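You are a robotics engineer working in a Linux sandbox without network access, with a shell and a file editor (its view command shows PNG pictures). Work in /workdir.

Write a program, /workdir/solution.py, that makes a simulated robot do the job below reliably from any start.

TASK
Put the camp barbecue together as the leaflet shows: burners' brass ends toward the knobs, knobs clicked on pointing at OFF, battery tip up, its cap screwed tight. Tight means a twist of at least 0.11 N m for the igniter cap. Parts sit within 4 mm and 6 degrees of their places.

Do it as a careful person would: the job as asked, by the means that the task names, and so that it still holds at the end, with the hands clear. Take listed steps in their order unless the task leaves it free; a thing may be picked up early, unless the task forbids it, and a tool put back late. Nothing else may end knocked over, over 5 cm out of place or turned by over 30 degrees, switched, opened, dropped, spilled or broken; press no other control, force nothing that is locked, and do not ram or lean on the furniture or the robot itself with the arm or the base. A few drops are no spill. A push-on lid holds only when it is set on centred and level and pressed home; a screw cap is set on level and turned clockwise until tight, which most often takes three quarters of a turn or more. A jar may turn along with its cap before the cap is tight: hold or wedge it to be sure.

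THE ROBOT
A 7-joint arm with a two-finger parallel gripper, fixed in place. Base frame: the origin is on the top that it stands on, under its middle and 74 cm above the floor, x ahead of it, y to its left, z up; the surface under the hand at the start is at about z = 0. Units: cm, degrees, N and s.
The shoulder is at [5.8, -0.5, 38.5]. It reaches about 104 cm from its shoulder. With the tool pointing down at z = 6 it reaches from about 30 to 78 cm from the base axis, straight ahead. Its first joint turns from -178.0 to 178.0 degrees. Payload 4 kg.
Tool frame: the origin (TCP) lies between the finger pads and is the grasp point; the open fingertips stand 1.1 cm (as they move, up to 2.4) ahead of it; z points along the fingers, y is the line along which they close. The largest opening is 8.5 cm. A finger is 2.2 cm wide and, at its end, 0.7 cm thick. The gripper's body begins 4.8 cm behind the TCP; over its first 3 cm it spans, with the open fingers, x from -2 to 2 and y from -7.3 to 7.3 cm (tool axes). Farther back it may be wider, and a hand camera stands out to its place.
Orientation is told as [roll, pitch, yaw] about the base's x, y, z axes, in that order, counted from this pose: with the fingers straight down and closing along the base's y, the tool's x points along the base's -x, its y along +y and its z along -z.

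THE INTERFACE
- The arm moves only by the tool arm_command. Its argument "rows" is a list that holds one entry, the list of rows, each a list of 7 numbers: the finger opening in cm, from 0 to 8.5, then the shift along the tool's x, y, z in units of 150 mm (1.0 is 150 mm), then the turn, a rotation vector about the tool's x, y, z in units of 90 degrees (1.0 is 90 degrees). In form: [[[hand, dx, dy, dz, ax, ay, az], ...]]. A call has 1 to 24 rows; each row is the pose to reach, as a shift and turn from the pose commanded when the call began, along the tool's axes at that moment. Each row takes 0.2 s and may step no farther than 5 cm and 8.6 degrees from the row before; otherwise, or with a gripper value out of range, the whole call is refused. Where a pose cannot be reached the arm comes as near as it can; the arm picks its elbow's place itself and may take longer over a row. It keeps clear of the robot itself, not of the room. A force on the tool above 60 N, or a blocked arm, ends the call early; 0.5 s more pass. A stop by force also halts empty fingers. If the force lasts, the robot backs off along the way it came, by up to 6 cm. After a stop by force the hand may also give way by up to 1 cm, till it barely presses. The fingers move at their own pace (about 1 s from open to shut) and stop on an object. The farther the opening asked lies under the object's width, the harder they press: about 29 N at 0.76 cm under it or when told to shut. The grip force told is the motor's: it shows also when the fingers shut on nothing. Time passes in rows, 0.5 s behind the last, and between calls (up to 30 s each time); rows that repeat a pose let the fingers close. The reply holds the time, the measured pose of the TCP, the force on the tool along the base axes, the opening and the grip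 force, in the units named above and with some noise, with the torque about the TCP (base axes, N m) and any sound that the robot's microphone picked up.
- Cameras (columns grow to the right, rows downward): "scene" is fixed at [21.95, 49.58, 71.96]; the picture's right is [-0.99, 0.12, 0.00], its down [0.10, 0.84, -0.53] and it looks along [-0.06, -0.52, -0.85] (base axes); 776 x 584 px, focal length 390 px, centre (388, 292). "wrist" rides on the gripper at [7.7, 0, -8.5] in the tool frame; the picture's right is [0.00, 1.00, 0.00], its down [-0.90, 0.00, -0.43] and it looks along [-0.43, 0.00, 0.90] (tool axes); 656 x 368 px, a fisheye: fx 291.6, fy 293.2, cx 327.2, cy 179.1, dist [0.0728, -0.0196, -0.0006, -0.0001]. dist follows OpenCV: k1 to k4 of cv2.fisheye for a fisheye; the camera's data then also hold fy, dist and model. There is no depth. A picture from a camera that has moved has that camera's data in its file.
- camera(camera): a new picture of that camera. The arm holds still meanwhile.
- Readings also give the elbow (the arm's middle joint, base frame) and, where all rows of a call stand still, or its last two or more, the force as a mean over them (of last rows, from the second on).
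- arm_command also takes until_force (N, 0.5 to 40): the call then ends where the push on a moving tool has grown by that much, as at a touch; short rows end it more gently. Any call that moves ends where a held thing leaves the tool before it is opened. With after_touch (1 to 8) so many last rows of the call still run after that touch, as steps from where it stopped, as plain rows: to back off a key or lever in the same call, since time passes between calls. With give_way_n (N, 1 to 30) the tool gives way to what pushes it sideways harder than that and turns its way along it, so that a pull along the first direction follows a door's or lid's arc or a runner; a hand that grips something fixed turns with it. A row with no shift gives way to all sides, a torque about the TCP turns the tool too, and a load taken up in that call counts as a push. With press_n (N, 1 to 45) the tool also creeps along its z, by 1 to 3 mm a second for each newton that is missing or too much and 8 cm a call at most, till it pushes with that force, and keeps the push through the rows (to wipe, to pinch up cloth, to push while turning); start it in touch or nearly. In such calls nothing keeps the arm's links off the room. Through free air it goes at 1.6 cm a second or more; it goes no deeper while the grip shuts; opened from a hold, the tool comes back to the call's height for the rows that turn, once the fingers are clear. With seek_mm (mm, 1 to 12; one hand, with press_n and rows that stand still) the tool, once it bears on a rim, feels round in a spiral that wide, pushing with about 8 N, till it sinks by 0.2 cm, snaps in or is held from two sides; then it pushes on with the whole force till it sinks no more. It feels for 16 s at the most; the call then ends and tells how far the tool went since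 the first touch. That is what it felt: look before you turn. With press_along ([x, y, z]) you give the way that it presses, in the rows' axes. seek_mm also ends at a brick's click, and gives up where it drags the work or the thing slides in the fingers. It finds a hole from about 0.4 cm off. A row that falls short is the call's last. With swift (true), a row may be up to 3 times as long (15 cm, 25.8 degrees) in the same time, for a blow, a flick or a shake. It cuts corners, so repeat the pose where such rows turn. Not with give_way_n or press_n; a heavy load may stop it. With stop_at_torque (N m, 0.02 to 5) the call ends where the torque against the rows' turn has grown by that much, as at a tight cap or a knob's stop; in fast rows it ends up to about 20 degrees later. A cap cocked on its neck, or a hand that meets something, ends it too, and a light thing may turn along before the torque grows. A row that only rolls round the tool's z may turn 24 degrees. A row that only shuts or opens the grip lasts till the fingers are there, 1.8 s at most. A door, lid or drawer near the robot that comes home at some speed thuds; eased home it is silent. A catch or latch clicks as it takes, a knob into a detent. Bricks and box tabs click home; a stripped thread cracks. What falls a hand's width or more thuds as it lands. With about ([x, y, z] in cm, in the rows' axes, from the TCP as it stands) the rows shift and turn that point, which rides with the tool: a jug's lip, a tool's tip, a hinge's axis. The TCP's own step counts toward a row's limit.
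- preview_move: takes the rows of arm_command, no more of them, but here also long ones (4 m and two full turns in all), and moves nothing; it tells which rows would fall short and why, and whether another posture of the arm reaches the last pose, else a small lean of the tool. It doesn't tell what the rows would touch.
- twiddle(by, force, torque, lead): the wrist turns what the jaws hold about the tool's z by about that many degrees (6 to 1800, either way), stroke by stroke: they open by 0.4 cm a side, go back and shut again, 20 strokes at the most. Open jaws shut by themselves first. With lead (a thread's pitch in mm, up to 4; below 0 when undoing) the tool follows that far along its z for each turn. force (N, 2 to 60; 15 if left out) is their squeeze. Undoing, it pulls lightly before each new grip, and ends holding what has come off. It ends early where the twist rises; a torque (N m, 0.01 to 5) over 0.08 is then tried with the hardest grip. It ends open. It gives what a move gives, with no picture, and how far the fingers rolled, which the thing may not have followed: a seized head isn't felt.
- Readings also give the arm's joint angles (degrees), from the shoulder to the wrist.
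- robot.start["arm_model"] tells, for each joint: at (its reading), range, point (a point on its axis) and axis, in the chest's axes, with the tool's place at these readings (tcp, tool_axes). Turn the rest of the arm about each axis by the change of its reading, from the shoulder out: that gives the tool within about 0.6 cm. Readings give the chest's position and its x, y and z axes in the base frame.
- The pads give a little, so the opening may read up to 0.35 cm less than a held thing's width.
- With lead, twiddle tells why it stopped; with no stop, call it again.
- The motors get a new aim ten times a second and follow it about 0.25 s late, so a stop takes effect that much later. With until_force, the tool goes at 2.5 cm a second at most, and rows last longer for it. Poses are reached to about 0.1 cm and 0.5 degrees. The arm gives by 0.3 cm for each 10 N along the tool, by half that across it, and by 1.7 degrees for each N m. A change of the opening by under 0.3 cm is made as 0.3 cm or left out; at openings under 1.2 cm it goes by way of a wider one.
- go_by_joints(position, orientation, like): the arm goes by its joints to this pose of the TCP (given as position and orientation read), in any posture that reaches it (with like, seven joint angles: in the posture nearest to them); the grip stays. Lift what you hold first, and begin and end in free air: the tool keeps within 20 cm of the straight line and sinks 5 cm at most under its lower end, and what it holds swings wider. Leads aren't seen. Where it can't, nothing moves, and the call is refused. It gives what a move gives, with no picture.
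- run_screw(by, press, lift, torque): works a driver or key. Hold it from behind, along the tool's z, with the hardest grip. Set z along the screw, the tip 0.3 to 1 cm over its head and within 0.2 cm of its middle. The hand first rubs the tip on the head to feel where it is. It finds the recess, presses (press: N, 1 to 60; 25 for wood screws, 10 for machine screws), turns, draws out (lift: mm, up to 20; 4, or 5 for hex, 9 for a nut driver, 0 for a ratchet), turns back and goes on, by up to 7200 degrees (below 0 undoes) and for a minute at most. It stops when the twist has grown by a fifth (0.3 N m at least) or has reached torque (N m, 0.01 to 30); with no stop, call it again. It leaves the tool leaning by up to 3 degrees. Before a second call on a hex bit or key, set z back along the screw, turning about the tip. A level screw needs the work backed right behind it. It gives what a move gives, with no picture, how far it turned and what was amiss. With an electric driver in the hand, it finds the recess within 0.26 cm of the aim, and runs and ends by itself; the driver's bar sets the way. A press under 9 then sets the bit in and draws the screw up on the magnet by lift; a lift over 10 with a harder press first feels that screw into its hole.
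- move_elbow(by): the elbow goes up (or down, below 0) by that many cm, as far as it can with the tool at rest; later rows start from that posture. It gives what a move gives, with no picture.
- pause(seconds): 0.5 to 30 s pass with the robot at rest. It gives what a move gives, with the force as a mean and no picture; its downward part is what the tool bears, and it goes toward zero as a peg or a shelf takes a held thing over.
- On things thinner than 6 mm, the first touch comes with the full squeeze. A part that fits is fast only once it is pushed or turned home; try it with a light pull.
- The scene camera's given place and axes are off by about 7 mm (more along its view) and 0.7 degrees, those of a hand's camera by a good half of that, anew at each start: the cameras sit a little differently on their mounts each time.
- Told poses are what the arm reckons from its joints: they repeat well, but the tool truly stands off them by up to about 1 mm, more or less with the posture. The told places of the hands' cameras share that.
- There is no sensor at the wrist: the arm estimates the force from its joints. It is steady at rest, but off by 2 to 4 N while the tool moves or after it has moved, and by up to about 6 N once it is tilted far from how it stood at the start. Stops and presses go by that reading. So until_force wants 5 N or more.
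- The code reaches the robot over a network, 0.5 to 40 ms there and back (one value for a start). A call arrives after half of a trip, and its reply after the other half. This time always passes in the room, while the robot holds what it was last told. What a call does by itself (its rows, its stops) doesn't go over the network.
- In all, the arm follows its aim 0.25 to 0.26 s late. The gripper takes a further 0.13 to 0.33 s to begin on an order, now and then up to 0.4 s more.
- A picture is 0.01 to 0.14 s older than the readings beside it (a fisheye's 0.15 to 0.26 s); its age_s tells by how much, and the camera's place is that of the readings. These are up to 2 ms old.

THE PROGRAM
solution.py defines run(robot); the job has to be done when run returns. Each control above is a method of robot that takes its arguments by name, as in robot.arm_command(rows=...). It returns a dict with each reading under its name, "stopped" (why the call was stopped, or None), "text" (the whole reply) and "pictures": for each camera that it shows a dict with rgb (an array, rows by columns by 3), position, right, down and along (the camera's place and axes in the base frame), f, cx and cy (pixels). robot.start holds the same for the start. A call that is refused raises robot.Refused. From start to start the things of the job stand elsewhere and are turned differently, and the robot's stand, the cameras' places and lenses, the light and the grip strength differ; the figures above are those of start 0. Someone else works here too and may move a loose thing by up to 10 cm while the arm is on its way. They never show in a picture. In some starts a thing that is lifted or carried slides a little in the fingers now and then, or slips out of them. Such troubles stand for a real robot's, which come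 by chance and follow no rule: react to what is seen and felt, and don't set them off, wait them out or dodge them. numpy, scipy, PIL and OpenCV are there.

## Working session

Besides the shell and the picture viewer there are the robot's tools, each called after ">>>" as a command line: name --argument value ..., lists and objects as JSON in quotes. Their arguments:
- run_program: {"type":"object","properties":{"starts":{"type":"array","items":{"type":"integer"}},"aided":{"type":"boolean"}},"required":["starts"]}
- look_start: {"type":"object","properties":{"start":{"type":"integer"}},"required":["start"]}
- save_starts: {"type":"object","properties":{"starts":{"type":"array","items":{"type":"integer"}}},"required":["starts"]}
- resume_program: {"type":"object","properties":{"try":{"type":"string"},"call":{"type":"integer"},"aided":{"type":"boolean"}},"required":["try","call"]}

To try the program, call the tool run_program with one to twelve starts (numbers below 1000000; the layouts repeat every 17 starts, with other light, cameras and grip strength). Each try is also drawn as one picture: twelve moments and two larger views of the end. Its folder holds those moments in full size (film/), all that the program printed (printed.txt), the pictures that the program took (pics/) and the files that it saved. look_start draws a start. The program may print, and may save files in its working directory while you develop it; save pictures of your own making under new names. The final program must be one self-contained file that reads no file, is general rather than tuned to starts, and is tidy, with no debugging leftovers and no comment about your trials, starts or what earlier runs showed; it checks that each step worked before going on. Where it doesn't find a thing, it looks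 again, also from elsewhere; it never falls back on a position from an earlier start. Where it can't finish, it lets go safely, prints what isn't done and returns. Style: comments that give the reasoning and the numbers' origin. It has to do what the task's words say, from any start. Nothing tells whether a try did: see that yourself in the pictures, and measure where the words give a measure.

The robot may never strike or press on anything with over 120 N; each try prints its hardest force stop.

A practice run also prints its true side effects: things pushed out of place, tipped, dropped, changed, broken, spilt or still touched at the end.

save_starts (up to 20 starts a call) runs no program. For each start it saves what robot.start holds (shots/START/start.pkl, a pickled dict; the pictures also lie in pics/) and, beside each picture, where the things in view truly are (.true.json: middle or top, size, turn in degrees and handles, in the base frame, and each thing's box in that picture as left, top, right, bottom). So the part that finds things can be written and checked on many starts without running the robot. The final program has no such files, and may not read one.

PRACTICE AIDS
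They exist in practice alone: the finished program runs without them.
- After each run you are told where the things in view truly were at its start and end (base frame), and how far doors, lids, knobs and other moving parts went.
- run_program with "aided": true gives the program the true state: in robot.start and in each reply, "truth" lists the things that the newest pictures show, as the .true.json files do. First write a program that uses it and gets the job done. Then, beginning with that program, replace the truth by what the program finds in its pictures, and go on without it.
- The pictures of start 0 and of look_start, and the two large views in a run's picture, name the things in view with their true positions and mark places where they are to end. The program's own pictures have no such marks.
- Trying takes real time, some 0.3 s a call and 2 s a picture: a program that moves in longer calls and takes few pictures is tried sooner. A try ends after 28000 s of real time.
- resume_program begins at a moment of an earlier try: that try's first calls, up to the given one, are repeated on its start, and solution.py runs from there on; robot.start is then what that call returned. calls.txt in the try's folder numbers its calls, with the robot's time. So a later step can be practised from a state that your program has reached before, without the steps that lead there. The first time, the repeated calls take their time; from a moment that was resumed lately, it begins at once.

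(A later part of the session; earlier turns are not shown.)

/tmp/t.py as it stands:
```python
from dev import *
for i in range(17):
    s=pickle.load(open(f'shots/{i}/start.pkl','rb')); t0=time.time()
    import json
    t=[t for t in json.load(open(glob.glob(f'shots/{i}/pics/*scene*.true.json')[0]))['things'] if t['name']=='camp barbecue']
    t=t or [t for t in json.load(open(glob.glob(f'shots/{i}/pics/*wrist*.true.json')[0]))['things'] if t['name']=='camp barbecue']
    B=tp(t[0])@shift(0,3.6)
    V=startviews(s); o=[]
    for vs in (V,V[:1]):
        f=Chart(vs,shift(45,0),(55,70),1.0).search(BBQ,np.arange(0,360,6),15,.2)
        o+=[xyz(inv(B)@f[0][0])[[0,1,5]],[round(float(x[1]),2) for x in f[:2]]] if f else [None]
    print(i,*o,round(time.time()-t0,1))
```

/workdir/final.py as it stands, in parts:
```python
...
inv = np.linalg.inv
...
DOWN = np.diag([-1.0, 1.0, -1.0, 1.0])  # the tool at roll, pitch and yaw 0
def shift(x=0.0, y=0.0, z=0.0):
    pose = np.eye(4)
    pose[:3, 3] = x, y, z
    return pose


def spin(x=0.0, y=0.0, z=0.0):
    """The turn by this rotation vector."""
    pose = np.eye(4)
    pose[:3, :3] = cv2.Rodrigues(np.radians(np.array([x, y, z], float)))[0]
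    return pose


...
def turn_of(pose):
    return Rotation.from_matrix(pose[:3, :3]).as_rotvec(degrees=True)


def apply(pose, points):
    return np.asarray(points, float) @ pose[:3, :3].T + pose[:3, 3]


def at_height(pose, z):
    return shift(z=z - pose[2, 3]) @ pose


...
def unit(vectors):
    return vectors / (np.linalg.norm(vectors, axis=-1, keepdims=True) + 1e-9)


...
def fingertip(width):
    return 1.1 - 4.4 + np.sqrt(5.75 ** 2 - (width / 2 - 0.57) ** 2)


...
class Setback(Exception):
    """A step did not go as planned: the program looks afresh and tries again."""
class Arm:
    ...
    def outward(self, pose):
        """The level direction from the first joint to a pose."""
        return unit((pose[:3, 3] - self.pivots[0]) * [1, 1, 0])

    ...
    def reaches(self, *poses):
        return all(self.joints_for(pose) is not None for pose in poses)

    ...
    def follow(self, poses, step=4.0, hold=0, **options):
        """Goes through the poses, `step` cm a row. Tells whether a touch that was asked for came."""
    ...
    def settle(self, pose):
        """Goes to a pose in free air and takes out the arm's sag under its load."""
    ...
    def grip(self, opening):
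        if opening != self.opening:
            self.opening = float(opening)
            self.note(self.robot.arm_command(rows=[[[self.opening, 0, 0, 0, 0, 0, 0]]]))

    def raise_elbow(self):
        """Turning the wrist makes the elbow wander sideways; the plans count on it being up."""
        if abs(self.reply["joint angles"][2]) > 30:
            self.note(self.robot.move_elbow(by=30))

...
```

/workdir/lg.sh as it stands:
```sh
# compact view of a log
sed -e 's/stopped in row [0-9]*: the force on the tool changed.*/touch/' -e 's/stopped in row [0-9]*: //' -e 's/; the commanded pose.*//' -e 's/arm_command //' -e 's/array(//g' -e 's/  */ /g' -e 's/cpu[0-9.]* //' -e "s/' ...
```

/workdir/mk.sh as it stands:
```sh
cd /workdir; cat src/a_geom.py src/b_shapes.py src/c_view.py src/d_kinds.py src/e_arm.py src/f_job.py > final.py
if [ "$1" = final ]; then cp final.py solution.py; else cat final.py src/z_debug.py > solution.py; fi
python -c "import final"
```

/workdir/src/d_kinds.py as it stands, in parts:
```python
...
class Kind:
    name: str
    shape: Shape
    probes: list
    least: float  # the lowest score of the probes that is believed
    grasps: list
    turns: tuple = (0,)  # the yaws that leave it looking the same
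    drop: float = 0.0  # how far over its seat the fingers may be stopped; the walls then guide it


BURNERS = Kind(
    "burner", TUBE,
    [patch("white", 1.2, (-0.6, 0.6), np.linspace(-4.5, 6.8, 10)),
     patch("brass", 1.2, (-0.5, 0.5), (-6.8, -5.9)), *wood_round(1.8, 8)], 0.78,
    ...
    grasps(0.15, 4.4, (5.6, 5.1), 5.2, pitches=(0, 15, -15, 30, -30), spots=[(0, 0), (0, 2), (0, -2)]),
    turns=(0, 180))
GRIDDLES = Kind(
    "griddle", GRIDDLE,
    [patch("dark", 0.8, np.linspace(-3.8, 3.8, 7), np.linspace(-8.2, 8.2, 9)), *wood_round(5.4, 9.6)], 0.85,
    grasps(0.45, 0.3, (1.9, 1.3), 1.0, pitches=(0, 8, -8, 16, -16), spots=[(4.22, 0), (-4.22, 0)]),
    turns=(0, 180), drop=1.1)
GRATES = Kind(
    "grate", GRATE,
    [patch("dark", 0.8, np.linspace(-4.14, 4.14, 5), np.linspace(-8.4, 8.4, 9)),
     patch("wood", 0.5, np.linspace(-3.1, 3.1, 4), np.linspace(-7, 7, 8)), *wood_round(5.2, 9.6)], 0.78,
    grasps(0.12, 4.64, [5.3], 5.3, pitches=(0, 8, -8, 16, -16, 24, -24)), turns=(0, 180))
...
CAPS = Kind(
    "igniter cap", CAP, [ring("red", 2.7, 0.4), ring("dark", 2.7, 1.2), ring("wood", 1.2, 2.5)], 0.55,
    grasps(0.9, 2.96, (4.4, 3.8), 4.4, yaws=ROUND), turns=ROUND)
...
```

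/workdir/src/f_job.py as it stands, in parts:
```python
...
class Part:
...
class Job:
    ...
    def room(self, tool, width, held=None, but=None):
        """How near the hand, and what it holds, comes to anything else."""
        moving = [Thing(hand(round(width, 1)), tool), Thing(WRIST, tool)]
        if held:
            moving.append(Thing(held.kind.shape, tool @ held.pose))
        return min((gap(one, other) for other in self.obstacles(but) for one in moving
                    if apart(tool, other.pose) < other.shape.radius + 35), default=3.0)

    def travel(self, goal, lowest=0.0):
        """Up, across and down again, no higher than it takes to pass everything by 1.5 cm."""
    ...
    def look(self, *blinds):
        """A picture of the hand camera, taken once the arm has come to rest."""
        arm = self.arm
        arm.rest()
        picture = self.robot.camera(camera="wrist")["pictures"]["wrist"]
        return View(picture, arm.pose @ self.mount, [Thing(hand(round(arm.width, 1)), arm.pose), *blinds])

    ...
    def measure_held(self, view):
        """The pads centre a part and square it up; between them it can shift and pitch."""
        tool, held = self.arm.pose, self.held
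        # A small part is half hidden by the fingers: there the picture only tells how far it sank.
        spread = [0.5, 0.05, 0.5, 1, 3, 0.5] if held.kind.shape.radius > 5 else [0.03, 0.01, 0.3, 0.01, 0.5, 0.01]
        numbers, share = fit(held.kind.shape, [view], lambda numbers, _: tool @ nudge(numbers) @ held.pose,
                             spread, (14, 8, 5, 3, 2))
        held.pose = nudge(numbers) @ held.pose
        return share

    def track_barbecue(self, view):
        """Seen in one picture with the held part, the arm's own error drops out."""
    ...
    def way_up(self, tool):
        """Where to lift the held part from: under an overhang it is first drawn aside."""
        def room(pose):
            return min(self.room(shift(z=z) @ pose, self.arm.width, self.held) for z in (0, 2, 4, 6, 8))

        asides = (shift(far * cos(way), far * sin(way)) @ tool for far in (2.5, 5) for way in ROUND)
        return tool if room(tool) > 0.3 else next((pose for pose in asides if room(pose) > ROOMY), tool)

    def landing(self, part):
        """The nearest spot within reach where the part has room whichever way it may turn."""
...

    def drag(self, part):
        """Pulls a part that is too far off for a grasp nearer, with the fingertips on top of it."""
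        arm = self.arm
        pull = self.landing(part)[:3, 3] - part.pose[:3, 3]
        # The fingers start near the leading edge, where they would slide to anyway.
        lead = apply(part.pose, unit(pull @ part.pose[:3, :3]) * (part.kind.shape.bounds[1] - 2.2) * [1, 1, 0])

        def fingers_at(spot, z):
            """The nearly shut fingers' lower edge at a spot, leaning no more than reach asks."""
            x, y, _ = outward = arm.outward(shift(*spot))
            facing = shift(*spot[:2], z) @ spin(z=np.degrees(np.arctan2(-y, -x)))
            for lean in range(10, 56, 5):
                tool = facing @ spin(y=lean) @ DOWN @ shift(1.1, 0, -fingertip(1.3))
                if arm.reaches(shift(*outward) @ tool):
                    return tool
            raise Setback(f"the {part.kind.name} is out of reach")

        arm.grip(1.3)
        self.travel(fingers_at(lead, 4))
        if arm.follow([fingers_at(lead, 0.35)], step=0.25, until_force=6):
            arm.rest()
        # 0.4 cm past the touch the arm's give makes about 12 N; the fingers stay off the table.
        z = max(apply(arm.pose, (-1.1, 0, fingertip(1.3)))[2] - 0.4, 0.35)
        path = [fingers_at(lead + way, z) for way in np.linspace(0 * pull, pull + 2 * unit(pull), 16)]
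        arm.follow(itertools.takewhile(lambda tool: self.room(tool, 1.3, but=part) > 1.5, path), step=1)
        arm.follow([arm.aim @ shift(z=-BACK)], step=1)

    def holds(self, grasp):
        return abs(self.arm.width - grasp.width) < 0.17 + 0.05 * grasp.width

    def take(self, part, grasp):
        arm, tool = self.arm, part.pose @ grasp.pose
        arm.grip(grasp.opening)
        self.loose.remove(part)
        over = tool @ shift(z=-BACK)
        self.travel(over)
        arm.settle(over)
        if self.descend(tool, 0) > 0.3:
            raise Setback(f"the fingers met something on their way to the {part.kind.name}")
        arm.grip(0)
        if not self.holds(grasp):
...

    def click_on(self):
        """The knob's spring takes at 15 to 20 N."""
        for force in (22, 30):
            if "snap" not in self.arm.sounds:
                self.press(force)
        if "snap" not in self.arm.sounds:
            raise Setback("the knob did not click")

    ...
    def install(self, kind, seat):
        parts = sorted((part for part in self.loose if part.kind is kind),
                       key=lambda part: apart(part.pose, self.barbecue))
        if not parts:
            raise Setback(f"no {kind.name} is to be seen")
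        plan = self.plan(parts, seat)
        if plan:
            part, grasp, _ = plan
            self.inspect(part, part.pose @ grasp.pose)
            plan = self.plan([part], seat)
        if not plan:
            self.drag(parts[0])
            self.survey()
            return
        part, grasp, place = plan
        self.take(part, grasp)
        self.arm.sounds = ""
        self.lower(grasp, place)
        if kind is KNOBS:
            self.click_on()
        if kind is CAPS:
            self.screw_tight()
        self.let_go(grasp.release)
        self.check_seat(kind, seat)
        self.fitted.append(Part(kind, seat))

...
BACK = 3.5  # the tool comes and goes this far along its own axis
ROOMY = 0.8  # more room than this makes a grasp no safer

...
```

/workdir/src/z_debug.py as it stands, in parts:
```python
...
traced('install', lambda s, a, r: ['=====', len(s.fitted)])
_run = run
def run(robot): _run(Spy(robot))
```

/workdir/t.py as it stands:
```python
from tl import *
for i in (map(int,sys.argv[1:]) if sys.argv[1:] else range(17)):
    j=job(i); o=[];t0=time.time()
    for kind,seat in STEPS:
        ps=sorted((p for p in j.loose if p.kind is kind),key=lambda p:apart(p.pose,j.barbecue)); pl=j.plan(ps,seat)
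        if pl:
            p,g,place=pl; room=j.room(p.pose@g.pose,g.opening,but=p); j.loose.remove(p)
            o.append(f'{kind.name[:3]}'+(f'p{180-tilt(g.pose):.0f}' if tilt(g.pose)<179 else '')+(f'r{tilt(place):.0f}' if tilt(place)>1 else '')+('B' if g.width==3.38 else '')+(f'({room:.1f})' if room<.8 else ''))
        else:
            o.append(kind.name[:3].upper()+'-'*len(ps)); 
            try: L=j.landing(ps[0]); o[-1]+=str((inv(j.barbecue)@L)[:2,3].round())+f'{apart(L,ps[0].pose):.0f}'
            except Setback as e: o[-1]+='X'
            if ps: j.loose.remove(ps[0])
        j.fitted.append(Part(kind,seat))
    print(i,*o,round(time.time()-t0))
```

View /workdir/tmp/v.png

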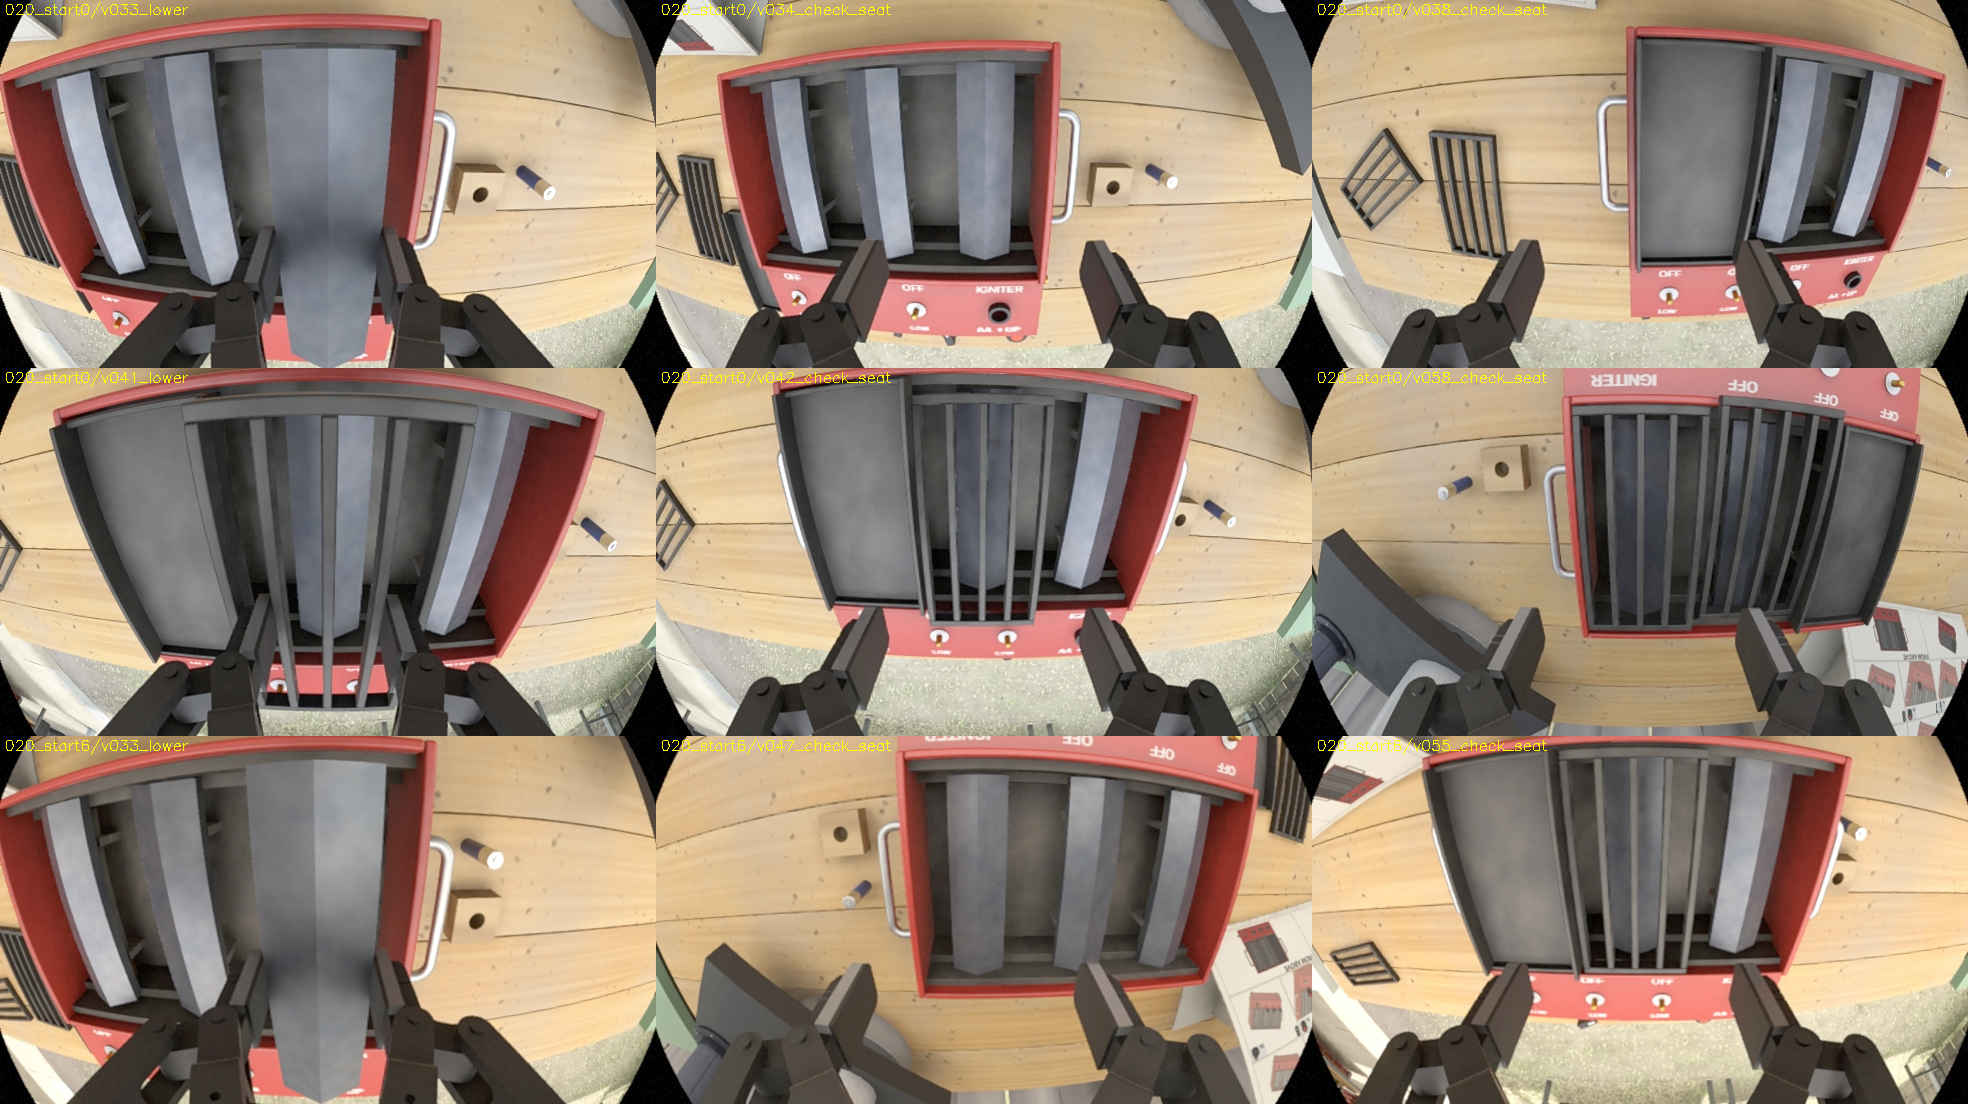

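```bash
cd /workdir && python - <<'E'
s=open('src/f_job.py').read()
a=s.index("    def drag("); b=s.index("    def click_on(")
s=s[:a]+'''    def drag(self, part):
        """Pulls a grate that is too far off for a grasp nearer, with the fingertips between its bars."""
        arm = self.arm
        pull = self.landing(part)[:3, 3] - part.pose[:3, 3]
        across, along, _ = -arm.outward(part.pose) @ part.pose[:3, :3]
        # Where the bars run toward the robot, the fingers straddle one; else they share a slot.
        straddle = abs(along) > 0.5
        opening = BARS / abs(along) - 0.7 if straddle else 0
        lead = apply(part.pose, (np.sign(across) * BARS * (1 if straddle else 1.5), 5 * along, 0))
        corner = shift(-1.1, 0, fingertip(opening))

        def fingers_at(spot, z):
            """The fingertips' lower edge at a spot, leaning no more than reach asks."""
            x, y, _ = outward = arm.outward(shift(*spot))
            facing = shift(*spot[:2], z) @ spin(z=np.degrees(np.arctan2(-y, -x)))
            for lean in range(10, 56, 5):
                tool = facing @ spin(y=lean) @ DOWN @ inv(corner)
                if arm.reaches(shift(*outward) @ tool):
                    return tool
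            raise Setback(f"the {part.kind.name} is out of reach")

        arm.grip(opening)
        self.travel(fingers_at(lead, 4))
        arm.settle(fingers_at(lead, 2))
        arm.follow([fingers_at(lead, 0.3)], step=0.25, until_force=6)
        # Should they have met a bar, 0.4 cm of the arm's give (12 N) drops them into the next slot.
        z = max((arm.pose @ corner)[2, 3] - 0.4, 0.3)
        path = [fingers_at(lead + way, z) for way in np.linspace(0 * pull, pull + 3 * unit(pull), 16)]
        arm.follow(itertools.takewhile(lambda tool: self.room(tool, opening, but=part) > 1.5, path), step=1)
        arm.follow([shift(z=BACK) @ arm.aim], step=1)

    def holds(self, grasp):
        return abs(self.arm.width - grasp.width) < 0.17 + 0.05 * grasp.width

    def take(self, part, grasp):
        arm, tool = self.arm, part.pose @ grasp.pose
        arm.grip(grasp.opening)
        self.loose.remove(part)
        over = tool @ shift(z=-BACK)
        self.travel(over)
        arm.settle(over)
        if self.descend(tool, 0) > 0.3:
            raise Setback(f"the fingers met something on their way to the {part.kind.name}")
        arm.grip(0)
        if not self.holds(grasp):
            raise Setback(f"the fingers did not close on the {part.kind.name}")
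        # The pads centre the part between them; any other miss of the arm stays in the grip.
        x, _, z = apply(inv(arm.pose), tool[:3, 3])
        self.held = Part(part.kind, shift(x, 0, z) @ inv(grasp.pose))
        self.vacated.append(part.pose)
        arm.follow([over], step=1)
        self.measure_held(self.look())
        arm.follow([self.way_up(over)], step=1)

    def descend(self, tool, beyond, slack=0.3):
        """Feels its way to a pose, or `beyond` cm under it. Tells how far above it the tool stopped."""
        arm = self.arm
        for _ in range(2):  # the force reading is rough, so an early stop is tried again
            near = arm.aim[2, 3] < tool[2, 3] + 2
            if near or not arm.follow([shift(z=1.5) @ tool if beyond else tool], step=0.5, until_force=7):
                arm.follow([shift(z=-beyond) @ tool], step=0.2, until_force=6)
            if arm.pose[2, 3] < tool[2, 3] + slack:
                break
        return arm.pose[2, 3] - tool[2, 3]

    def press(self, force, **options):
        arm = self.arm
        arm.follow([arm.aim], hold=5, press_n=force, press_along=(-arm.aim[2, :3]).tolist(), **options)

    def lower(self, grasp, place):
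        """Brings the held part to its seat, where the fingers still hold it."""
        arm, held = self.arm, self.held
        # A long part's end is lost against the firebox; it shows well over the deck or the table.
        hover = at_height(self.barbecue @ place, 13) @ inv(held.pose)
        self.travel(shift(*unit(hover[:3, 0] * [1, 1, 0]) * 5 * held.kind.long) @ hover)
        arm.raise_elbow()
        view = self.look()
        if not self.holds(grasp):
            raise Setback(f"the {held.kind.name} slipped out")
        self.measure_held(view)
        seat = self.track_barbecue(view) @ place
        tool, slack = seat @ inv(held.pose), 0.45 + held.kind.drop
        arm.follow([at_height(seat, 13) @ inv(held.pose)])
        arm.settle(at_height(seat, 12 if held.kind is CAPS else 11.3) @ inv(held.pose))
        for x, y in FEELERS:
            aim = shift(*self.barbecue[:3, :2] @ (x, y)) @ tool
            if x or y:
                arm.follow([shift(z=0.5) @ arm.aim, at_height(aim, arm.aim[2, 3] + 0.5)], step=0.5)
            if self.descend(aim, 0.8, slack) < slack:
                return
        raise Setback(f"the {held.kind.name} does not go into its seat")

'''+s[b:]
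s=s.replace("spread = [0.5, 0.05, 0.5, 1, 3, 0.5] if held.kind.shape.radius > 5 else","spread = [0.5, 0.05, 0.5, 1, 3, 0.5] if held.kind.long else")
s=s.replace('''ROOMY = 0.8''','''FEELERS = [(0, 0), (0, 0.25), (0, -0.25), (0.25, 0), (-0.25, 0), (0, 0.5), (0, -0.5),
           *itertools.product((0.25, -0.25), repeat=2)]
BARS = 2.07
ROOMY = 0.8''')
s=s.replace('''        if not plan:
            self.drag(parts[0])''','''        if not plan:
            if kind not in (GRATES, GRIDDLES):
                raise Setback(f"there is no room for the fingers at the {kind.name}")
            self.drag(parts[0])''')
open('src/f_job.py','w').write(s)
s=open('src/d_kinds.py').read()
s=s.replace("    turns=(0, 180), drop=1.1)","    turns=(0, 180))")
s=s.replace("the walls then guide it\n","the walls then guide it\n\n    @property\n    def long(self):\n        return self.shape.radius > 5\n")
open('src/d_kinds.py','w').write(s)
s=open('src/z_debug.py').read()
s=s.replace("_run = run","""ERR = open('err.txt', 'w')
def tracked(name):
    f = getattr(Arm, name)
    def g(s, *a, **k):
        a0 = s.aim; r = f(s, *a, **k)
        print(s.robot.n, name, sys._getframe(1).f_code.co_name, (s.aim[:3, 3] - a0[:3, 3]).round(1), 'err', s.pose[:3, 3] - s.aim[:3, 3], turn_of(s.pose @ inv(s.aim)).round(1), np.round(s.reply['joint angles']).astype(int), s.reply['t'], 'T' if r else '', file=ERR, flush=True)
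        return r
    setattr(Arm, name, g)
for n in ('follow', 'rest', 'grip', 'raise_elbow'): tracked(n)
_run = run""")
open('src/z_debug.py','w').write(s)
E
sh mk.sh && python t.py 0 1 5 12
```

```text
0 burr6 bur(0.7) burr6 fla fla fla gri grap8 GRA-[-33.  -2.]19 batp15 ign kno kno kno 1
1 burr6 bur(0.8) burr6 fla fla fla grip8(0.7) GRA--[-25. -16.]11 GRA-[-26. -14.]25 bat(0.8) ign kno kno kno 1
5 burr6 bur burr6 fla fla flar6 gri gra GRA-[-37. -11.]21 batp44(0.2) ign kno kno kno 1
12 burr6 bur burp30r9 fla fla flar3 gri(0.6) gra GRA-[-37.  -7.]15 batp44 ign kno kno knop12B 3
```

>>> run_program --starts '[1,2,4,5,13,14]' --aided true

```text
start 1: the program ran to its end; ended at 836 s after 597 calls; force stops 0; side effects: none; picture: runs/021_start1/film.png
truly, at the start (base frame, cm): camp barbecue middle [49.2, -3.7, 5.5], turned 132.0 degrees; burner tube middle [43.3, 20.1, 0.8], turned 142.0 degrees; burner tube middle [41.2, 25.3, 0.8], turned 134.0 degrees; burner tube middle [34.9, 25.9, 0.8], turned 131.0 degrees; flame guard middle [30.8, 31.6, 1.1], turned 137.0 degrees; flame guard middle [18.9, 36.0, 1.1], turned 105.0 degrees; flame guard middle [12.4, 46.0, 1.1], turned 128.0 degrees; griddle plate middle [75.4, -12.4, 1.1], turned 135.0 degrees; grill grate middle [84.2, -19.6, 0.6], turned 138.0 degrees; grill grate middle [95.5, -28.7, 0.6], turned -40.0 degrees; igniter battery middle [36.1, 11.3, 2.5], turned -150.0 degrees; gas knob middle [74.1, 4.6, 1.4], turned -33.0 degrees; gas knob middle [67.6, 10.2, 1.4], turned 131.0 degrees; gas knob middle [55.0, 16.2, 1.4], turned -27.0 degrees; igniter cap middle [61.6, 20.4, 1.5], turned 159.0 degrees; leaflet middle [71.7, -45.2, 13.3], turned 133.0 degrees
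truly, at the end (base frame, cm): camp barbecue middle [49.2, -3.7, 5.5], turned 132.0 degrees; burner tube middle [46.6, -6.1, 5.2], turned 132.0 degrees; flame guard middle [46.6, -6.1, 7.7], turned 132.0 degrees; flame guard middle [40.5, 0.5, 7.7], turned 132.0 degrees; griddle plate middle [52.6, -12.9, 10.3], turned -48.0 degrees; grill grate middle [70.4, -9.5, 0.6], turned 127.0 degrees; grill grate middle [47.0, -5.7, 10.1], turned -48.0 degrees; igniter battery middle [36.1, 11.3, 2.5], turned -150.0 degrees; gas knob middle [74.1, 4.6, 1.4], turned -33.0 degrees; gas knob middle [67.6, 10.2, 1.4], turned 131.0 degrees; gas knob middle [55.0, 16.2, 1.4], turned -27.0 degrees; igniter cap middle [61.6, 20.4, 1.5], turned 159.0 degrees; leaflet middle [71.7, -45.2, 13.3], turned 133.0 degrees
Trying again: the fingers met something on their way to the burner
Trying again: no grate is to be seen
Trying again: no grate is to be seen
Trying again: no grate is to be seen
Trying again: no grate is to be seen
Trying again: no grate is to be seen
Trying again: no grate is to be seen
Trying again: no grate is to be seen
Not done: grate, battery, igniter cap, knob, knob, knob

start 2: the program ran to its end; ended at 980 s after 613 calls; force stops 0; side effects: none; picture: runs/021_start2/film.png
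truly, at the start (base frame, cm): camp barbecue middle [48.3, -4.5, 5.5], turned 133.0 degrees; burner tube middle [42.5, 19.6, 0.8], turned 141.0 degrees; burner tube middle [37.7, 21.7, 0.8], turned 134.0 degrees; burner tube middle [37.2, 26.6, 0.8], turned 134.0 degrees; flame guard middle [26.4, 25.7, 1.1], turned 146.0 degrees; flame guard middle [21.3, 34.5, 1.1], turned 136.0 degrees; flame guard middle [14.5, 45.4, 1.1], turned 73.0 degrees; griddle plate middle [71.6, -16.1, 1.1], turned 132.0 degrees; grill grate middle [80.5, -25.7, 0.6], turned 139.0 degrees; grill grate middle [87.6, -44.3, 0.6], turned -155.0 degrees; igniter battery middle [26.5, 2.3, 2.5], turned 112.0 degrees; gas knob middle [72.7, -2.0, 1.4], turned 75.0 degrees; gas knob middle [64.6, 5.4, 1.4], turned -69.0 degrees; gas knob middle [57.7, 11.1, 1.4], turned -65.0 degrees; igniter cap middle [54.7, 16.6, 1.5], turned 31.0 degrees
truly, at the end (base frame, cm): camp barbecue middle [48.3, -4.5, 5.5], turned 133.0 degrees; burner tube middle [45.8, -6.9, 5.2], turned 133.0 degrees; flame guard middle [45.8, -7.0, 7.7], turned 134.0 degrees; flame guard middle [39.4, -0.3, 7.7], turned 133.0 degrees; griddle plate middle [51.9, -13.7, 10.3], turned -47.0 degrees; grill grate middle [45.9, -6.8, 9.8], turned 133.0 degrees; grill grate middle [39.6, -0.2, 9.8], turned 133.0 degrees; gas knob middle [62.4, -5.6, 11.2], turned 133.0 degrees; gas knob middle [58.0, -0.9, 11.2], turned 133.0 degrees; gas knob middle [53.5, 3.9, 11.2], turned 133.0 degrees; igniter cap middle [48.2, 9.5, 11.2], turned 61.0 degrees; battery block middle [30.1, 9.6, 1.1], turned 135.0 degrees
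Trying again: the fingers did not close on the flame guard

start 4: the program ran to its end; ended at 944 s after 646 calls; force stops 0; side effects: none; picture: runs/021_start4/film.png
truly, at the start (base frame, cm): camp barbecue middle [47.1, 1.8, 5.5], turned 135.0 degrees; burner tube middle [43.7, 26.8, 0.8], turned 136.0 degrees; burner tube middle [35.7, 27.2, 0.8], turned 131.0 degrees; burner tube middle [34.1, 33.3, 0.8], turned 142.0 degrees; flame guard middle [29.8, 37.5, 1.1], turned 134.0 degrees; flame guard middle [20.8, 44.5, 1.1], turned 138.0 degrees; flame guard middle [7.7, 51.7, 1.1], turned -26.0 degrees; griddle plate middle [72.5, -6.7, 1.1], turned 135.0 degrees; grill grate middle [76.2, -20.8, 0.6], turned -53.0 degrees; grill grate middle [90.3, -36.3, 0.6], turned -67.0 degrees; igniter battery middle [24.5, 22.0, 2.5], turned -56.0 degrees; gas knob middle [68.6, 4.8, 1.4], turned 102.0 degrees; gas knob middle [63.5, 12.9, 1.4], turned -119.0 degrees; gas knob middle [62.2, 19.7, 1.4], turned 128.0 degrees; igniter cap middle [53.5, 19.8, 1.5], turned -70.0 degrees; battery block middle [30.1, 16.6, 1.1], turned 135.0 degrees
truly, at the end (base frame, cm): camp barbecue middle [47.1, 1.8, 5.5], turned 135.0 degrees; flame guard middle [44.5, -0.7, 7.7], turned 135.0 degrees; flame guard middle [38.2, 5.7, 7.7], turned -45.0 degrees; griddle plate middle [51.0, -7.2, 10.3], turned -45.0 degrees; grill grate middle [44.7, -0.7, 9.8], turned -45.0 degrees; grill grate middle [38.0, 5.7, 9.8], turned -45.0 degrees; igniter battery middle [24.5, 22.0, 2.5], turned -56.0 degrees; gas knob middle [68.6, 4.8, 1.4], turned 102.0 degrees; gas knob middle [63.5, 12.9, 1.4], turned -119.0 degrees; gas knob middle [62.2, 19.7,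 1.4], turned 128.0 degrees; igniter cap middle [53.5, 19.8, 1.5], turned -70.0 degrees; battery block middle [30.1, 16.6, 1.1], turned 135.0 degrees
Trying again: the battery is no longer where it lay
Trying again: the battery is no longer where it lay
Trying again: the battery is no longer where it lay
Trying again: the battery is no longer where it lay
Trying again: the battery is no longer where it lay
Trying again: the battery is no longer where it lay
Trying again: the battery is no longer where it lay
Trying again: the battery is no longer where it lay
Not done: battery, igniter cap, knob, knob, knob

start 5: the program ran to its end; ended at 828 s after 541 calls; force stops 0; side effects: cb knob2 on the floor; cb cap on the floor; picture: runs/021_start5/film.png
truly, at the start (base frame, cm): camp barbecue middle [39.6, -6.0, 5.5], turned 134.0 degrees; burner tube middle [35.9, 19.3, 0.8], turned 131.0 degrees; burner tube middle [31.5, 22.2, 0.8], turned 132.0 degrees; burner tube middle [26.7, 24.8, 0.8], turned 139.0 degrees; flame guard middle [20.5, 27.5, 1.1], turned 142.0 degrees; flame guard middle [5.8, 29.7, 1.1], turned 130.0 degrees; flame guard middle [4.5, 45.3, 1.1], turned -20.0 degrees; griddle plate middle [66.8, -12.9, 1.1], turned 141.0 degrees; grill grate middle [74.6, -23.5, 0.6], turned 144.0 degrees; grill grate middle [86.2, -40.9, 0.6], turned -177.0 degrees; igniter battery middle [14.1, 0.0, 2.5], turned 59.0 degrees; gas knob middle [63.1, -0.1, 1.4], turned 170.0 degrees; gas knob middle [54.1, 9.4, 1.4], turned 89.0 degrees; gas knob middle [48.6, 14.8, 1.4], turned 32.0 degrees; igniter cap middle [46.1, 19.8, 1.5], turned -46.0 degrees; battery block middle [23.0, 9.6, 1.1], turned 135.0 degrees
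truly, at the end (base frame, cm): camp barbecue middle [39.6, -6.0, 5.5], turned 134.0 degrees; burner tube middle [30.9, -1.9, 5.2], turned 135.0 degrees; burner tube middle [43.3, -14.9, 5.2], turned 134.0 degrees; burner tube middle [37.0, -8.4, 5.2], turned 134.0 degrees; flame guard middle [43.2, -14.9, 7.7], turned 134.0 degrees; flame guard middle [37.1, -8.4, 7.7], turned 134.0 degrees; flame guard middle [52.4, 13.4, 0.9], turned -152.0 degrees; griddle plate middle [66.8, -12.9, 1.1], turned 141.0 degrees; grill grate middle [74.6, -23.5, 0.6], turned 144.0 degrees; grill grate middle [86.2, -40.9, 0.6], turned -177.0 degrees; igniter battery middle [14.1, 0.0, 2.5], turned 59.0 degrees; gas knob middle [63.1, -0.1, 1.4], turned 170.0 degrees; gas knob middle [57.6, 11.1, 1.4], turned 35.0 degrees; gas knob middle [80.6, 35.4, -72.7], turned 108.0 degrees; leaflet middle [61.7, -47.9, 13.3], turned 130.0 degrees
Trying again: stopped in row 7: the held thing left the tool; the commanded pose is now the measured one
Trying again: the flame guard is no longer where it lay
Trying again: the flame guard is no longer where it lay
Trying again: the flame guard is no longer where it lay
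Trying again: stopped in row 4: the held thing left the tool; the commanded pose is now the measured one
Trying again: stopped in row 5: the held thing left the tool; the commanded pose is now the measured one
Trying again: no flame guard is to be seen
Trying again: no flame guard is to be seen
Not done: flame guard, griddle, grate, grate, battery, igniter cap, knob, knob, knob

start 13: the program ran to its end; ended at 522 s after 352 calls; force stops 0; side effects: none; picture: runs/021_start13/film.png
truly, at the start (base frame, cm): camp barbecue middle [37.7, -6.3, 5.5], turned 134.0 degrees; burner tube middle [39.8, 28.8, 0.8], turned 43.0 degrees; burner tube middle [31.8, 21.7, 0.8], turned -56.0 degrees; burner tube middle [24.5, 23.4, 0.8], turned 137.0 degrees; flame guard middle [16.9, 24.4, 1.1], turned 137.0 degrees; flame guard middle [9.1, 30.8, 1.1], turned 123.0 degrees; flame guard middle [5.1, 41.5, 1.1], turned -31.0 degrees; griddle plate middle [64.3, -13.7, 1.1], turned 130.0 degrees; grill grate middle [74.1, -21.4, 0.6], turned 144.0 degrees; grill grate middle [87.7, -38.0, 0.6], turned -96.0 degrees; igniter battery middle [18.8, 13.2, 2.5], turned 147.0 degrees; gas knob middle [58.9, -2.9, 1.4], turned 167.0 degrees; gas knob middle [57.2, 7.4, 1.4], turned -37.0 degrees; gas knob middle [53.5, 2.7, 1.4], turned -47.0 degrees; igniter cap middle [45.8, 13.2, 1.5], turned 155.0 degrees; leaflet middle [56.8, -50.3, 13.3], turned 135.0 degrees
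truly, at the end (base frame, cm): camp barbecue middle [37.7, -6.3, 5.5], turned 134.0 degrees; burner tube middle [39.8, 28.8, 0.8], turned 43.0 degrees; burner tube middle [41.4, -15.2, 5.2], turned 134.0 degrees; burner tube middle [35.2, -8.7, 5.2], turned 134.0 degrees; flame guard middle [16.9, 24.4, 1.1], turned 137.0 degrees; flame guard middle [9.1, 30.8, 1.1], turned 123.0 degrees; flame guard middle [5.1, 41.5, 1.1], turned -31.0 degrees; griddle plate middle [64.3, -13.7, 1.1], turned 130.0 degrees; grill grate middle [74.1, -21.4, 0.6], turned 144.0 degrees; grill grate middle [87.7, -38.0, 0.6], turned -96.0 degrees; igniter battery middle [18.8, 13.2, 2.5], turned 147.0 degrees; gas knob middle [58.9, -2.9, 1.4], turned 167.0 degrees; gas knob middle [57.2, 7.4, 1.4], turned -37.0 degrees; gas knob middle [53.5, 2.7, 1.4], turned -47.0 degrees; igniter cap middle [45.8, 13.2, 1.5], turned 155.0 degrees; leaflet middle [56.8, -50.3, 13.3], turned 135.0 degrees
Trying again: no burner is to be seen
Trying again: no burner is to be seen
Trying again: no burner is to be seen
Trying again: no burner is to be seen
Trying again: no burner is to be seen
Trying again: no burner is to be seen
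Trying again: no burner is to be seen
Trying again: no burner is to be seen
Not done: burner, flame guard, flame guard, flame guard, griddle, grate, grate, battery, igniter cap, knob, knob, knob

start 14: the program ran to its end; ended at 1715 s after 1106 calls; force stops 0; side effects: none; picture: runs/021_start14/film.png
truly, at the start (base frame, cm): camp barbecue middle [38.9, -6.2, 5.5], turned 135.0 degrees; burner tube middle [33.9, 17.8, 0.8], turned 138.0 degrees; burner tube middle [33.0, 23.8, 0.8], turned 135.0 degrees; burner tube middle [27.4, 27.6, 0.8], turned 128.0 degrees; flame guard middle [19.2, 28.6, 1.1], turned 135.0 degrees; flame guard middle [15.4, 35.2, 1.1], turned 129.0 degrees; flame guard middle [-0.2, 37.8, 1.1], turned 80.0 degrees; griddle plate middle [66.5, -11.1, 1.1], turned 136.0 degrees; grill grate middle [69.5, -27.5, 0.6], turned 141.0 degrees; grill grate middle [90.0, -35.1, 0.6], turned -155.0 degrees; igniter battery middle [16.8, -8.1, 2.5], turned -163.0 degrees; gas knob middle [57.4, 0.2, 1.4], turned -104.0 degrees; gas knob middle [56.1, 10.9, 1.4], turned -135.0 degrees; gas knob middle [52.5, 15.3, 1.4], turned 52.0 degrees; igniter cap middle [45.7, 14.5, 1.5], turned 145.0 degrees; battery block middle [23.0, 9.6, 1.1], turned 135.0 degrees
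truly, at the end (base frame, cm): camp barbecue middle [38.9, -6.2, 5.5], turned 135.0 degrees; burner tube middle [42.6, -15.1, 5.2], turned 134.0 degrees; flame guard middle [36.3, -8.8, 7.7], turned 134.0 degrees; flame guard middle [30.1, -2.3, 7.7], turned 134.0 degrees; griddle plate middle [42.8, -15.2, 10.3], turned -45.0 degrees; grill grate middle [36.3, -8.6, 9.8], turned 135.0 degrees; grill grate middle [30.0, -2.3, 9.8], turned 134.0 degrees; gas knob middle [57.4, 0.0, 1.4], turned -104.0 degrees; gas knob middle [53.0, -7.0, 11.2], turned 134.0 degrees; gas knob middle [48.4, -2.4, 11.2], turned 134.0 degrees; igniter cap middle [38.4, 7.8, 11.2], turned 177.0 degrees; battery block middle [23.0, 9.6, 1.1], turned 135.0 degrees
Trying again: a place is out of reach
Trying again: a place is out of reach
Trying again: a place is out of reach
Trying again: a place is out of reach
Trying again: the knob does not go into its seat
Trying again: the knob does not go into its seat
Trying again: the knob does not go into its seat
Trying again: the knob does not go into its seat
Not done: knob
```

```bash
cd /workdir; sh lg.sh runs/021_start1 150| grep -v -e 'fit recog' -e 'fit measure_b' -e '^ measure_b' | awk '/SETBACK take/{c=1} NR<14||(/===== 7/,/SETBACK install/)' | head -50; echo ------; sh lg.sh runs/021_start2 150| grep -B7 -A4 'SETBACK'; echo -----;  sh lg.sh runs/021_start5 190| grep -v -e 'fit measure_b' -e '^ measure_b' | awk '/===== 4/,0' | head -70
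```

```text
------
 truth v30 flame guard [-0.08 0.01 0. 0.66] tilt 0
 fit check_seat [-0.02 -0. 0.05 -0.04 0.02 0.13] 0.12
 install #193 t282 ===== 5
 plan #193 t282 ('flame guard', [ 59.5, -13.2, 120.1]), 'w4.4 at[0. 0.] yaw90 tilt0', [ 9. , 0. , 6.6, 0. , 0. , 180. ]))
 fit recognise [-0.03 0.16 1.25] 0.73
 plan #199 t298 ('flame guard', [ 59.5, -13.1, -60. ]), 'w4.4 at[0. 0.] yaw90 tilt0', [9. , 0. , 6.6, 0. , 0. , 0. ]))
 descend #208 t312 -0.07 [-0.1, -2.4, 0.2]
!! SETBACK take 209 the fingers did not close on the flame guard [14.47 45.41 2.38] 0.0
 withdraw #212 t318 cpu0.0
 fit measure_barbecue [ 0.28 0.56 -1. 0.05 -0.02 0. -0.03 -0.11 0.3 ] 0.6
 measure_barbecue #229 t346 [ 45.73 -6.92 0. 0. 0. 133. ] [-0.03 0.29 -0.33 -0.01 -0.13 0.55]
 survey #248 t370 flame[ 52. -18.3 119.7] knob[ 5.1 -20.9 159.8] gridd[-24.3 -12.7 178.7] knob[-14.7 -23. -62.5] knob[ -3.9 -22.2 156.1] grate[-37.4 -
-----
 install #155 t217 ===== 4
 plan #155 t217 ('flame guard', [ 61.3, -13.7, 26.1]), 'w4.4 at[0. 0.] yaw90 tilt0', [0. , 0. , 6.6, 0. , 0. , 0. ]))
 fit recognise [ 0.18 -0.2 -0. ] 0.72
 plan #159 t226 ('flame guard', [ 61.3, -13.7, 26.1]), 'w4.4 at[0. 0.] yaw90 tilt0', [0. , 0. , 6.6, 0. , 0. , 0. ]))
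 descend #167 t236 0.14 [0.8, 0.8, -1.6]
 truth v28 flame guard [0.04 0.04 0.01] tilt 0
 fit measure_held [-0.01 0.02 -0.02 -0.22 0.16 -0.06] 0.68
 take #172 t241 4.41 25.1
 174 {} [42.4, 5.45, 16.39] 2.12 the held thing left the tool
!! SETBACK install 174 the held thing left the tool
 175 {} [42.38, 5.42, 19.92] 0.0 thud, thud, thud 
 178 {uf: 6} [4.53, 45.44, 2.38] 0.0 touch
 descend #178 t257 -0.11 [-0.3, -0.8, 0.7]
 withdraw #181 t262 cpu0.1
 survey #216 t314 gridd[-23.9 -18.3 6.8] grate[-36.9 -16.5 10. ] flame[ 49.1 -4. 175.6] knob[-12.1 -24.5 35.8] knob[ 0.2 -27.6 -84.9] grate[-57.5 -12.8 49.5] flame[ 5.6 -23.7 74.4] batte[22.
 plan #216 t314 ('flame guard', [ 49.1, -4. , 175.6]), 'w4.4 at[0. 0.] yaw-90 tilt0', [ 0. , 0. , 6.6, 0. , 0. , 180. ]))
 fit recognise [ 0.01 -0.04 1.32] 0.73
 plan #221 t329 ('flame guard', [49.1, -4.1, -4.4]), 'w4.4 at[0. 0.] yaw90 tilt0', [0. , 0. , 6.6, 0. , 0. , 0. ]))
 descend #229 t339 -0.0 [1.4, 0.2, -1.6]
 truth v40 flame guard [-0.04 -0.04 0.02] tilt 0
 fit measure_held [-0.02 -0.01 0.01 0.03 0.08 -0.11] 0.67
 take #234 t344 4.41 24.3
 truth v41 flame guard [-0.03 0.02 0.35] tilt 0
 fit measure_held [-0. -0. 0.36 0.04 0.04 -0.02] 0.32
 fit track_barbecue [ 0.04 -0. 0. ] 0.56
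 245 {uf: 6} [37.12, -8.4, 9.36] 4.41 touch
 descend #245 t360 0.02 [0.8, 0.0, -0.4]
 truth v42 flame guard [ 0. -0.08 0. -0.05] tilt 0
 fit check_seat [-0.01 -0.05 0.01 -0.06 -0.04 0.05] 0.13
 install #251 t366 ===== 5
 plan #251 t366 ('flame guard', [ 5.6, -23.7, 74.4]), 'w4.4 at[-0. -2.3] yaw90 tilt15', [9. , 0. , 6.6, 0. , 0. , 0. ]))
 fit recognise [ 0.01 -0.17 -1.04] 0.24
!! SETBACK install 254 the flame guard is no longer where it lay [47.65 16.79 14.07] 8.53
 withdraw #256 t373 cpu0.0
 survey #291 t429 grate[-36.8 -16.8 10. ] gridd[-23.9 -18.5 6.8] knob[-12. -24.5 34.3] flame[ 5.7 -23.5 73.4] knob[ 0.2 -27.7 -84.5] grate[-57.3 -13.1 49.3] batte[22.1 10.9 0. ] [-47.3 9.8 -
 plan #291 t429 ('flame guard', [ 5.7, -23.5, 73.4]), 'w4.4 at[-0. -2.3] yaw90 tilt15', [9. , 0. , 6.6, 0. , 0. , 0. ]))
 fit recognise [ 0.08 -0.02 -0.01] 0.25
!! SETBACK install 294 the flame guard is no longer where it lay [47.69 16.73 14.03] 8.53
 withdraw #296 t439 cpu0.0
 survey #332 t497 grate[-36.8 -16.7 10. ] gridd[-23.8 -18.5 6.7] knob[-12. -24.5 34.6] knob[ 0.2 -27.6 -85.6] flame[ 5.6 -23.5 73.5] grate[-57.3 -13. 49.4] batte[22.1 10.8 0. ] [-47.6 9.8 -4
 plan #332 t497 ('flame guard', [ 5.6, -23.5, 73.5]), 'w4.4 at[-0. -2.3] yaw90 tilt15', [9. , 0. , 6.6, 0. , 0. , 0. ]))
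 fit recognise [ 0.05 -0.09 -0.12] 0.24
!! SETBACK install 335 the flame guard is no longer where it lay [47.7 16.75 14.07] 8.53
 withdraw #337 t508 cpu0.0
 survey #374 t568 grate[-36.8 -16.9 10.1] gridd[-23.8 -18.6 6.8] knob[-12. -24.5 33.6] flame[ 5.6 -23.5 73.4] grate[-57.3 -13.3 49.4] knob[ 0.2 -27.7 -84.7] batte[22. 10.8 -0. ] [-48.3 9.8 -
 plan #374 t568 ('flame guard', [ 5.6, -23.5, 73.4]), 'w4.4 at[-0. -2.3] yaw90 tilt15', [9. , 0. , 6.6, 0. , 0. , 0. ]))
 fit recognise [ 0.09 -0.05 0.03] 0.25
 plan #378 t578 ('flame guard', [ 5.9, -24.1, 73.4]), 'w4.4 at[ 0. -2.] yaw90 tilt0', [ 9. , 0. , 6.6, 0. , -3. , 0. ]))
 descend #384 t586 -0.04 [1.5, -0.9, -0.2]
 386 {} [49.62, 14.29, 5.85] 3.15 the held thing left the tool
!! SETBACK take 386 the held thing left the tool
 390 {uf: 6} [49.56, 14.37, 2.67] 0.0 touch
 391 {uf: 6} [49.56, 14.38, 2.64] 0.0 touch
 descend #391 t597 0.3 [0.3, 0.3, -0.6]
 withdraw #394 t601 cpu0.1
 survey #431 t659 gridd[-23.7 -19.1 6.9] grate[-36.7 -17. 10. ] flame[ 6. -23.5 74.1] knob[-11.9 -24.5 35.4] batte[21.9 10.9 0. ] grate[-57.2 -13.6 48.4] knob[ 0.4 -27.9 -85.5] [-46.6 9.5 -4
 plan #431 t659 ('flame guard', [ 6. , -23.5, 74.1]), 'w4.4 at[-0. -2.3] yaw90 tilt15', [9. , 0. , 6.6, 0. , 0. , 0. ]))
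 fit recognise [ 0.18 -0.07 0.11] 0.26
 plan #435 t668 ('flame guard', [ 6.3, -24. , 74.2]), 'w4.4 at[ 0. -2.] yaw90 tilt0', [ 9. , 0. , 6.6, 0. , -3. , 0. ]))
 descend #443 t678 0.06 [2.1, 0.4, 0.1]
 truth v88 flame guard [-0.53 -0.34 1.01] tilt 152
 fit measure_held [-0.24 0.03 0.11 -0.41 1.77 0.62] 0.35
 take #448 t684 4.33 24.1
 truth v89 flame guard [-0.34 -0.14 1.15] tilt 149
 fit measure_held [ 0.07 -0.06 -0.51 0.86 -1.64 0.29] 0.26
 fit track_barbecue [-0.01 0.14 -0.02] 0.57
 457 {uf: 7} [32.45, -0.59, 11.11] 0.21 the held thing left the tool
!! SETBACK descend 457 the held thing left the tool
 462 {uf: 6} [49.25, 14.65, 2.8] 0.4 touch
 463 {uf: 6} [49.26, 14.66, 2.82] 0.4 touchawk: cmd. line:2: /SETBACK take/{c=1} NR<14||(/===== 7/,/SETBACK install/)
awk: cmd. line:2:                                                         ^ unexpected newline or end of string
```

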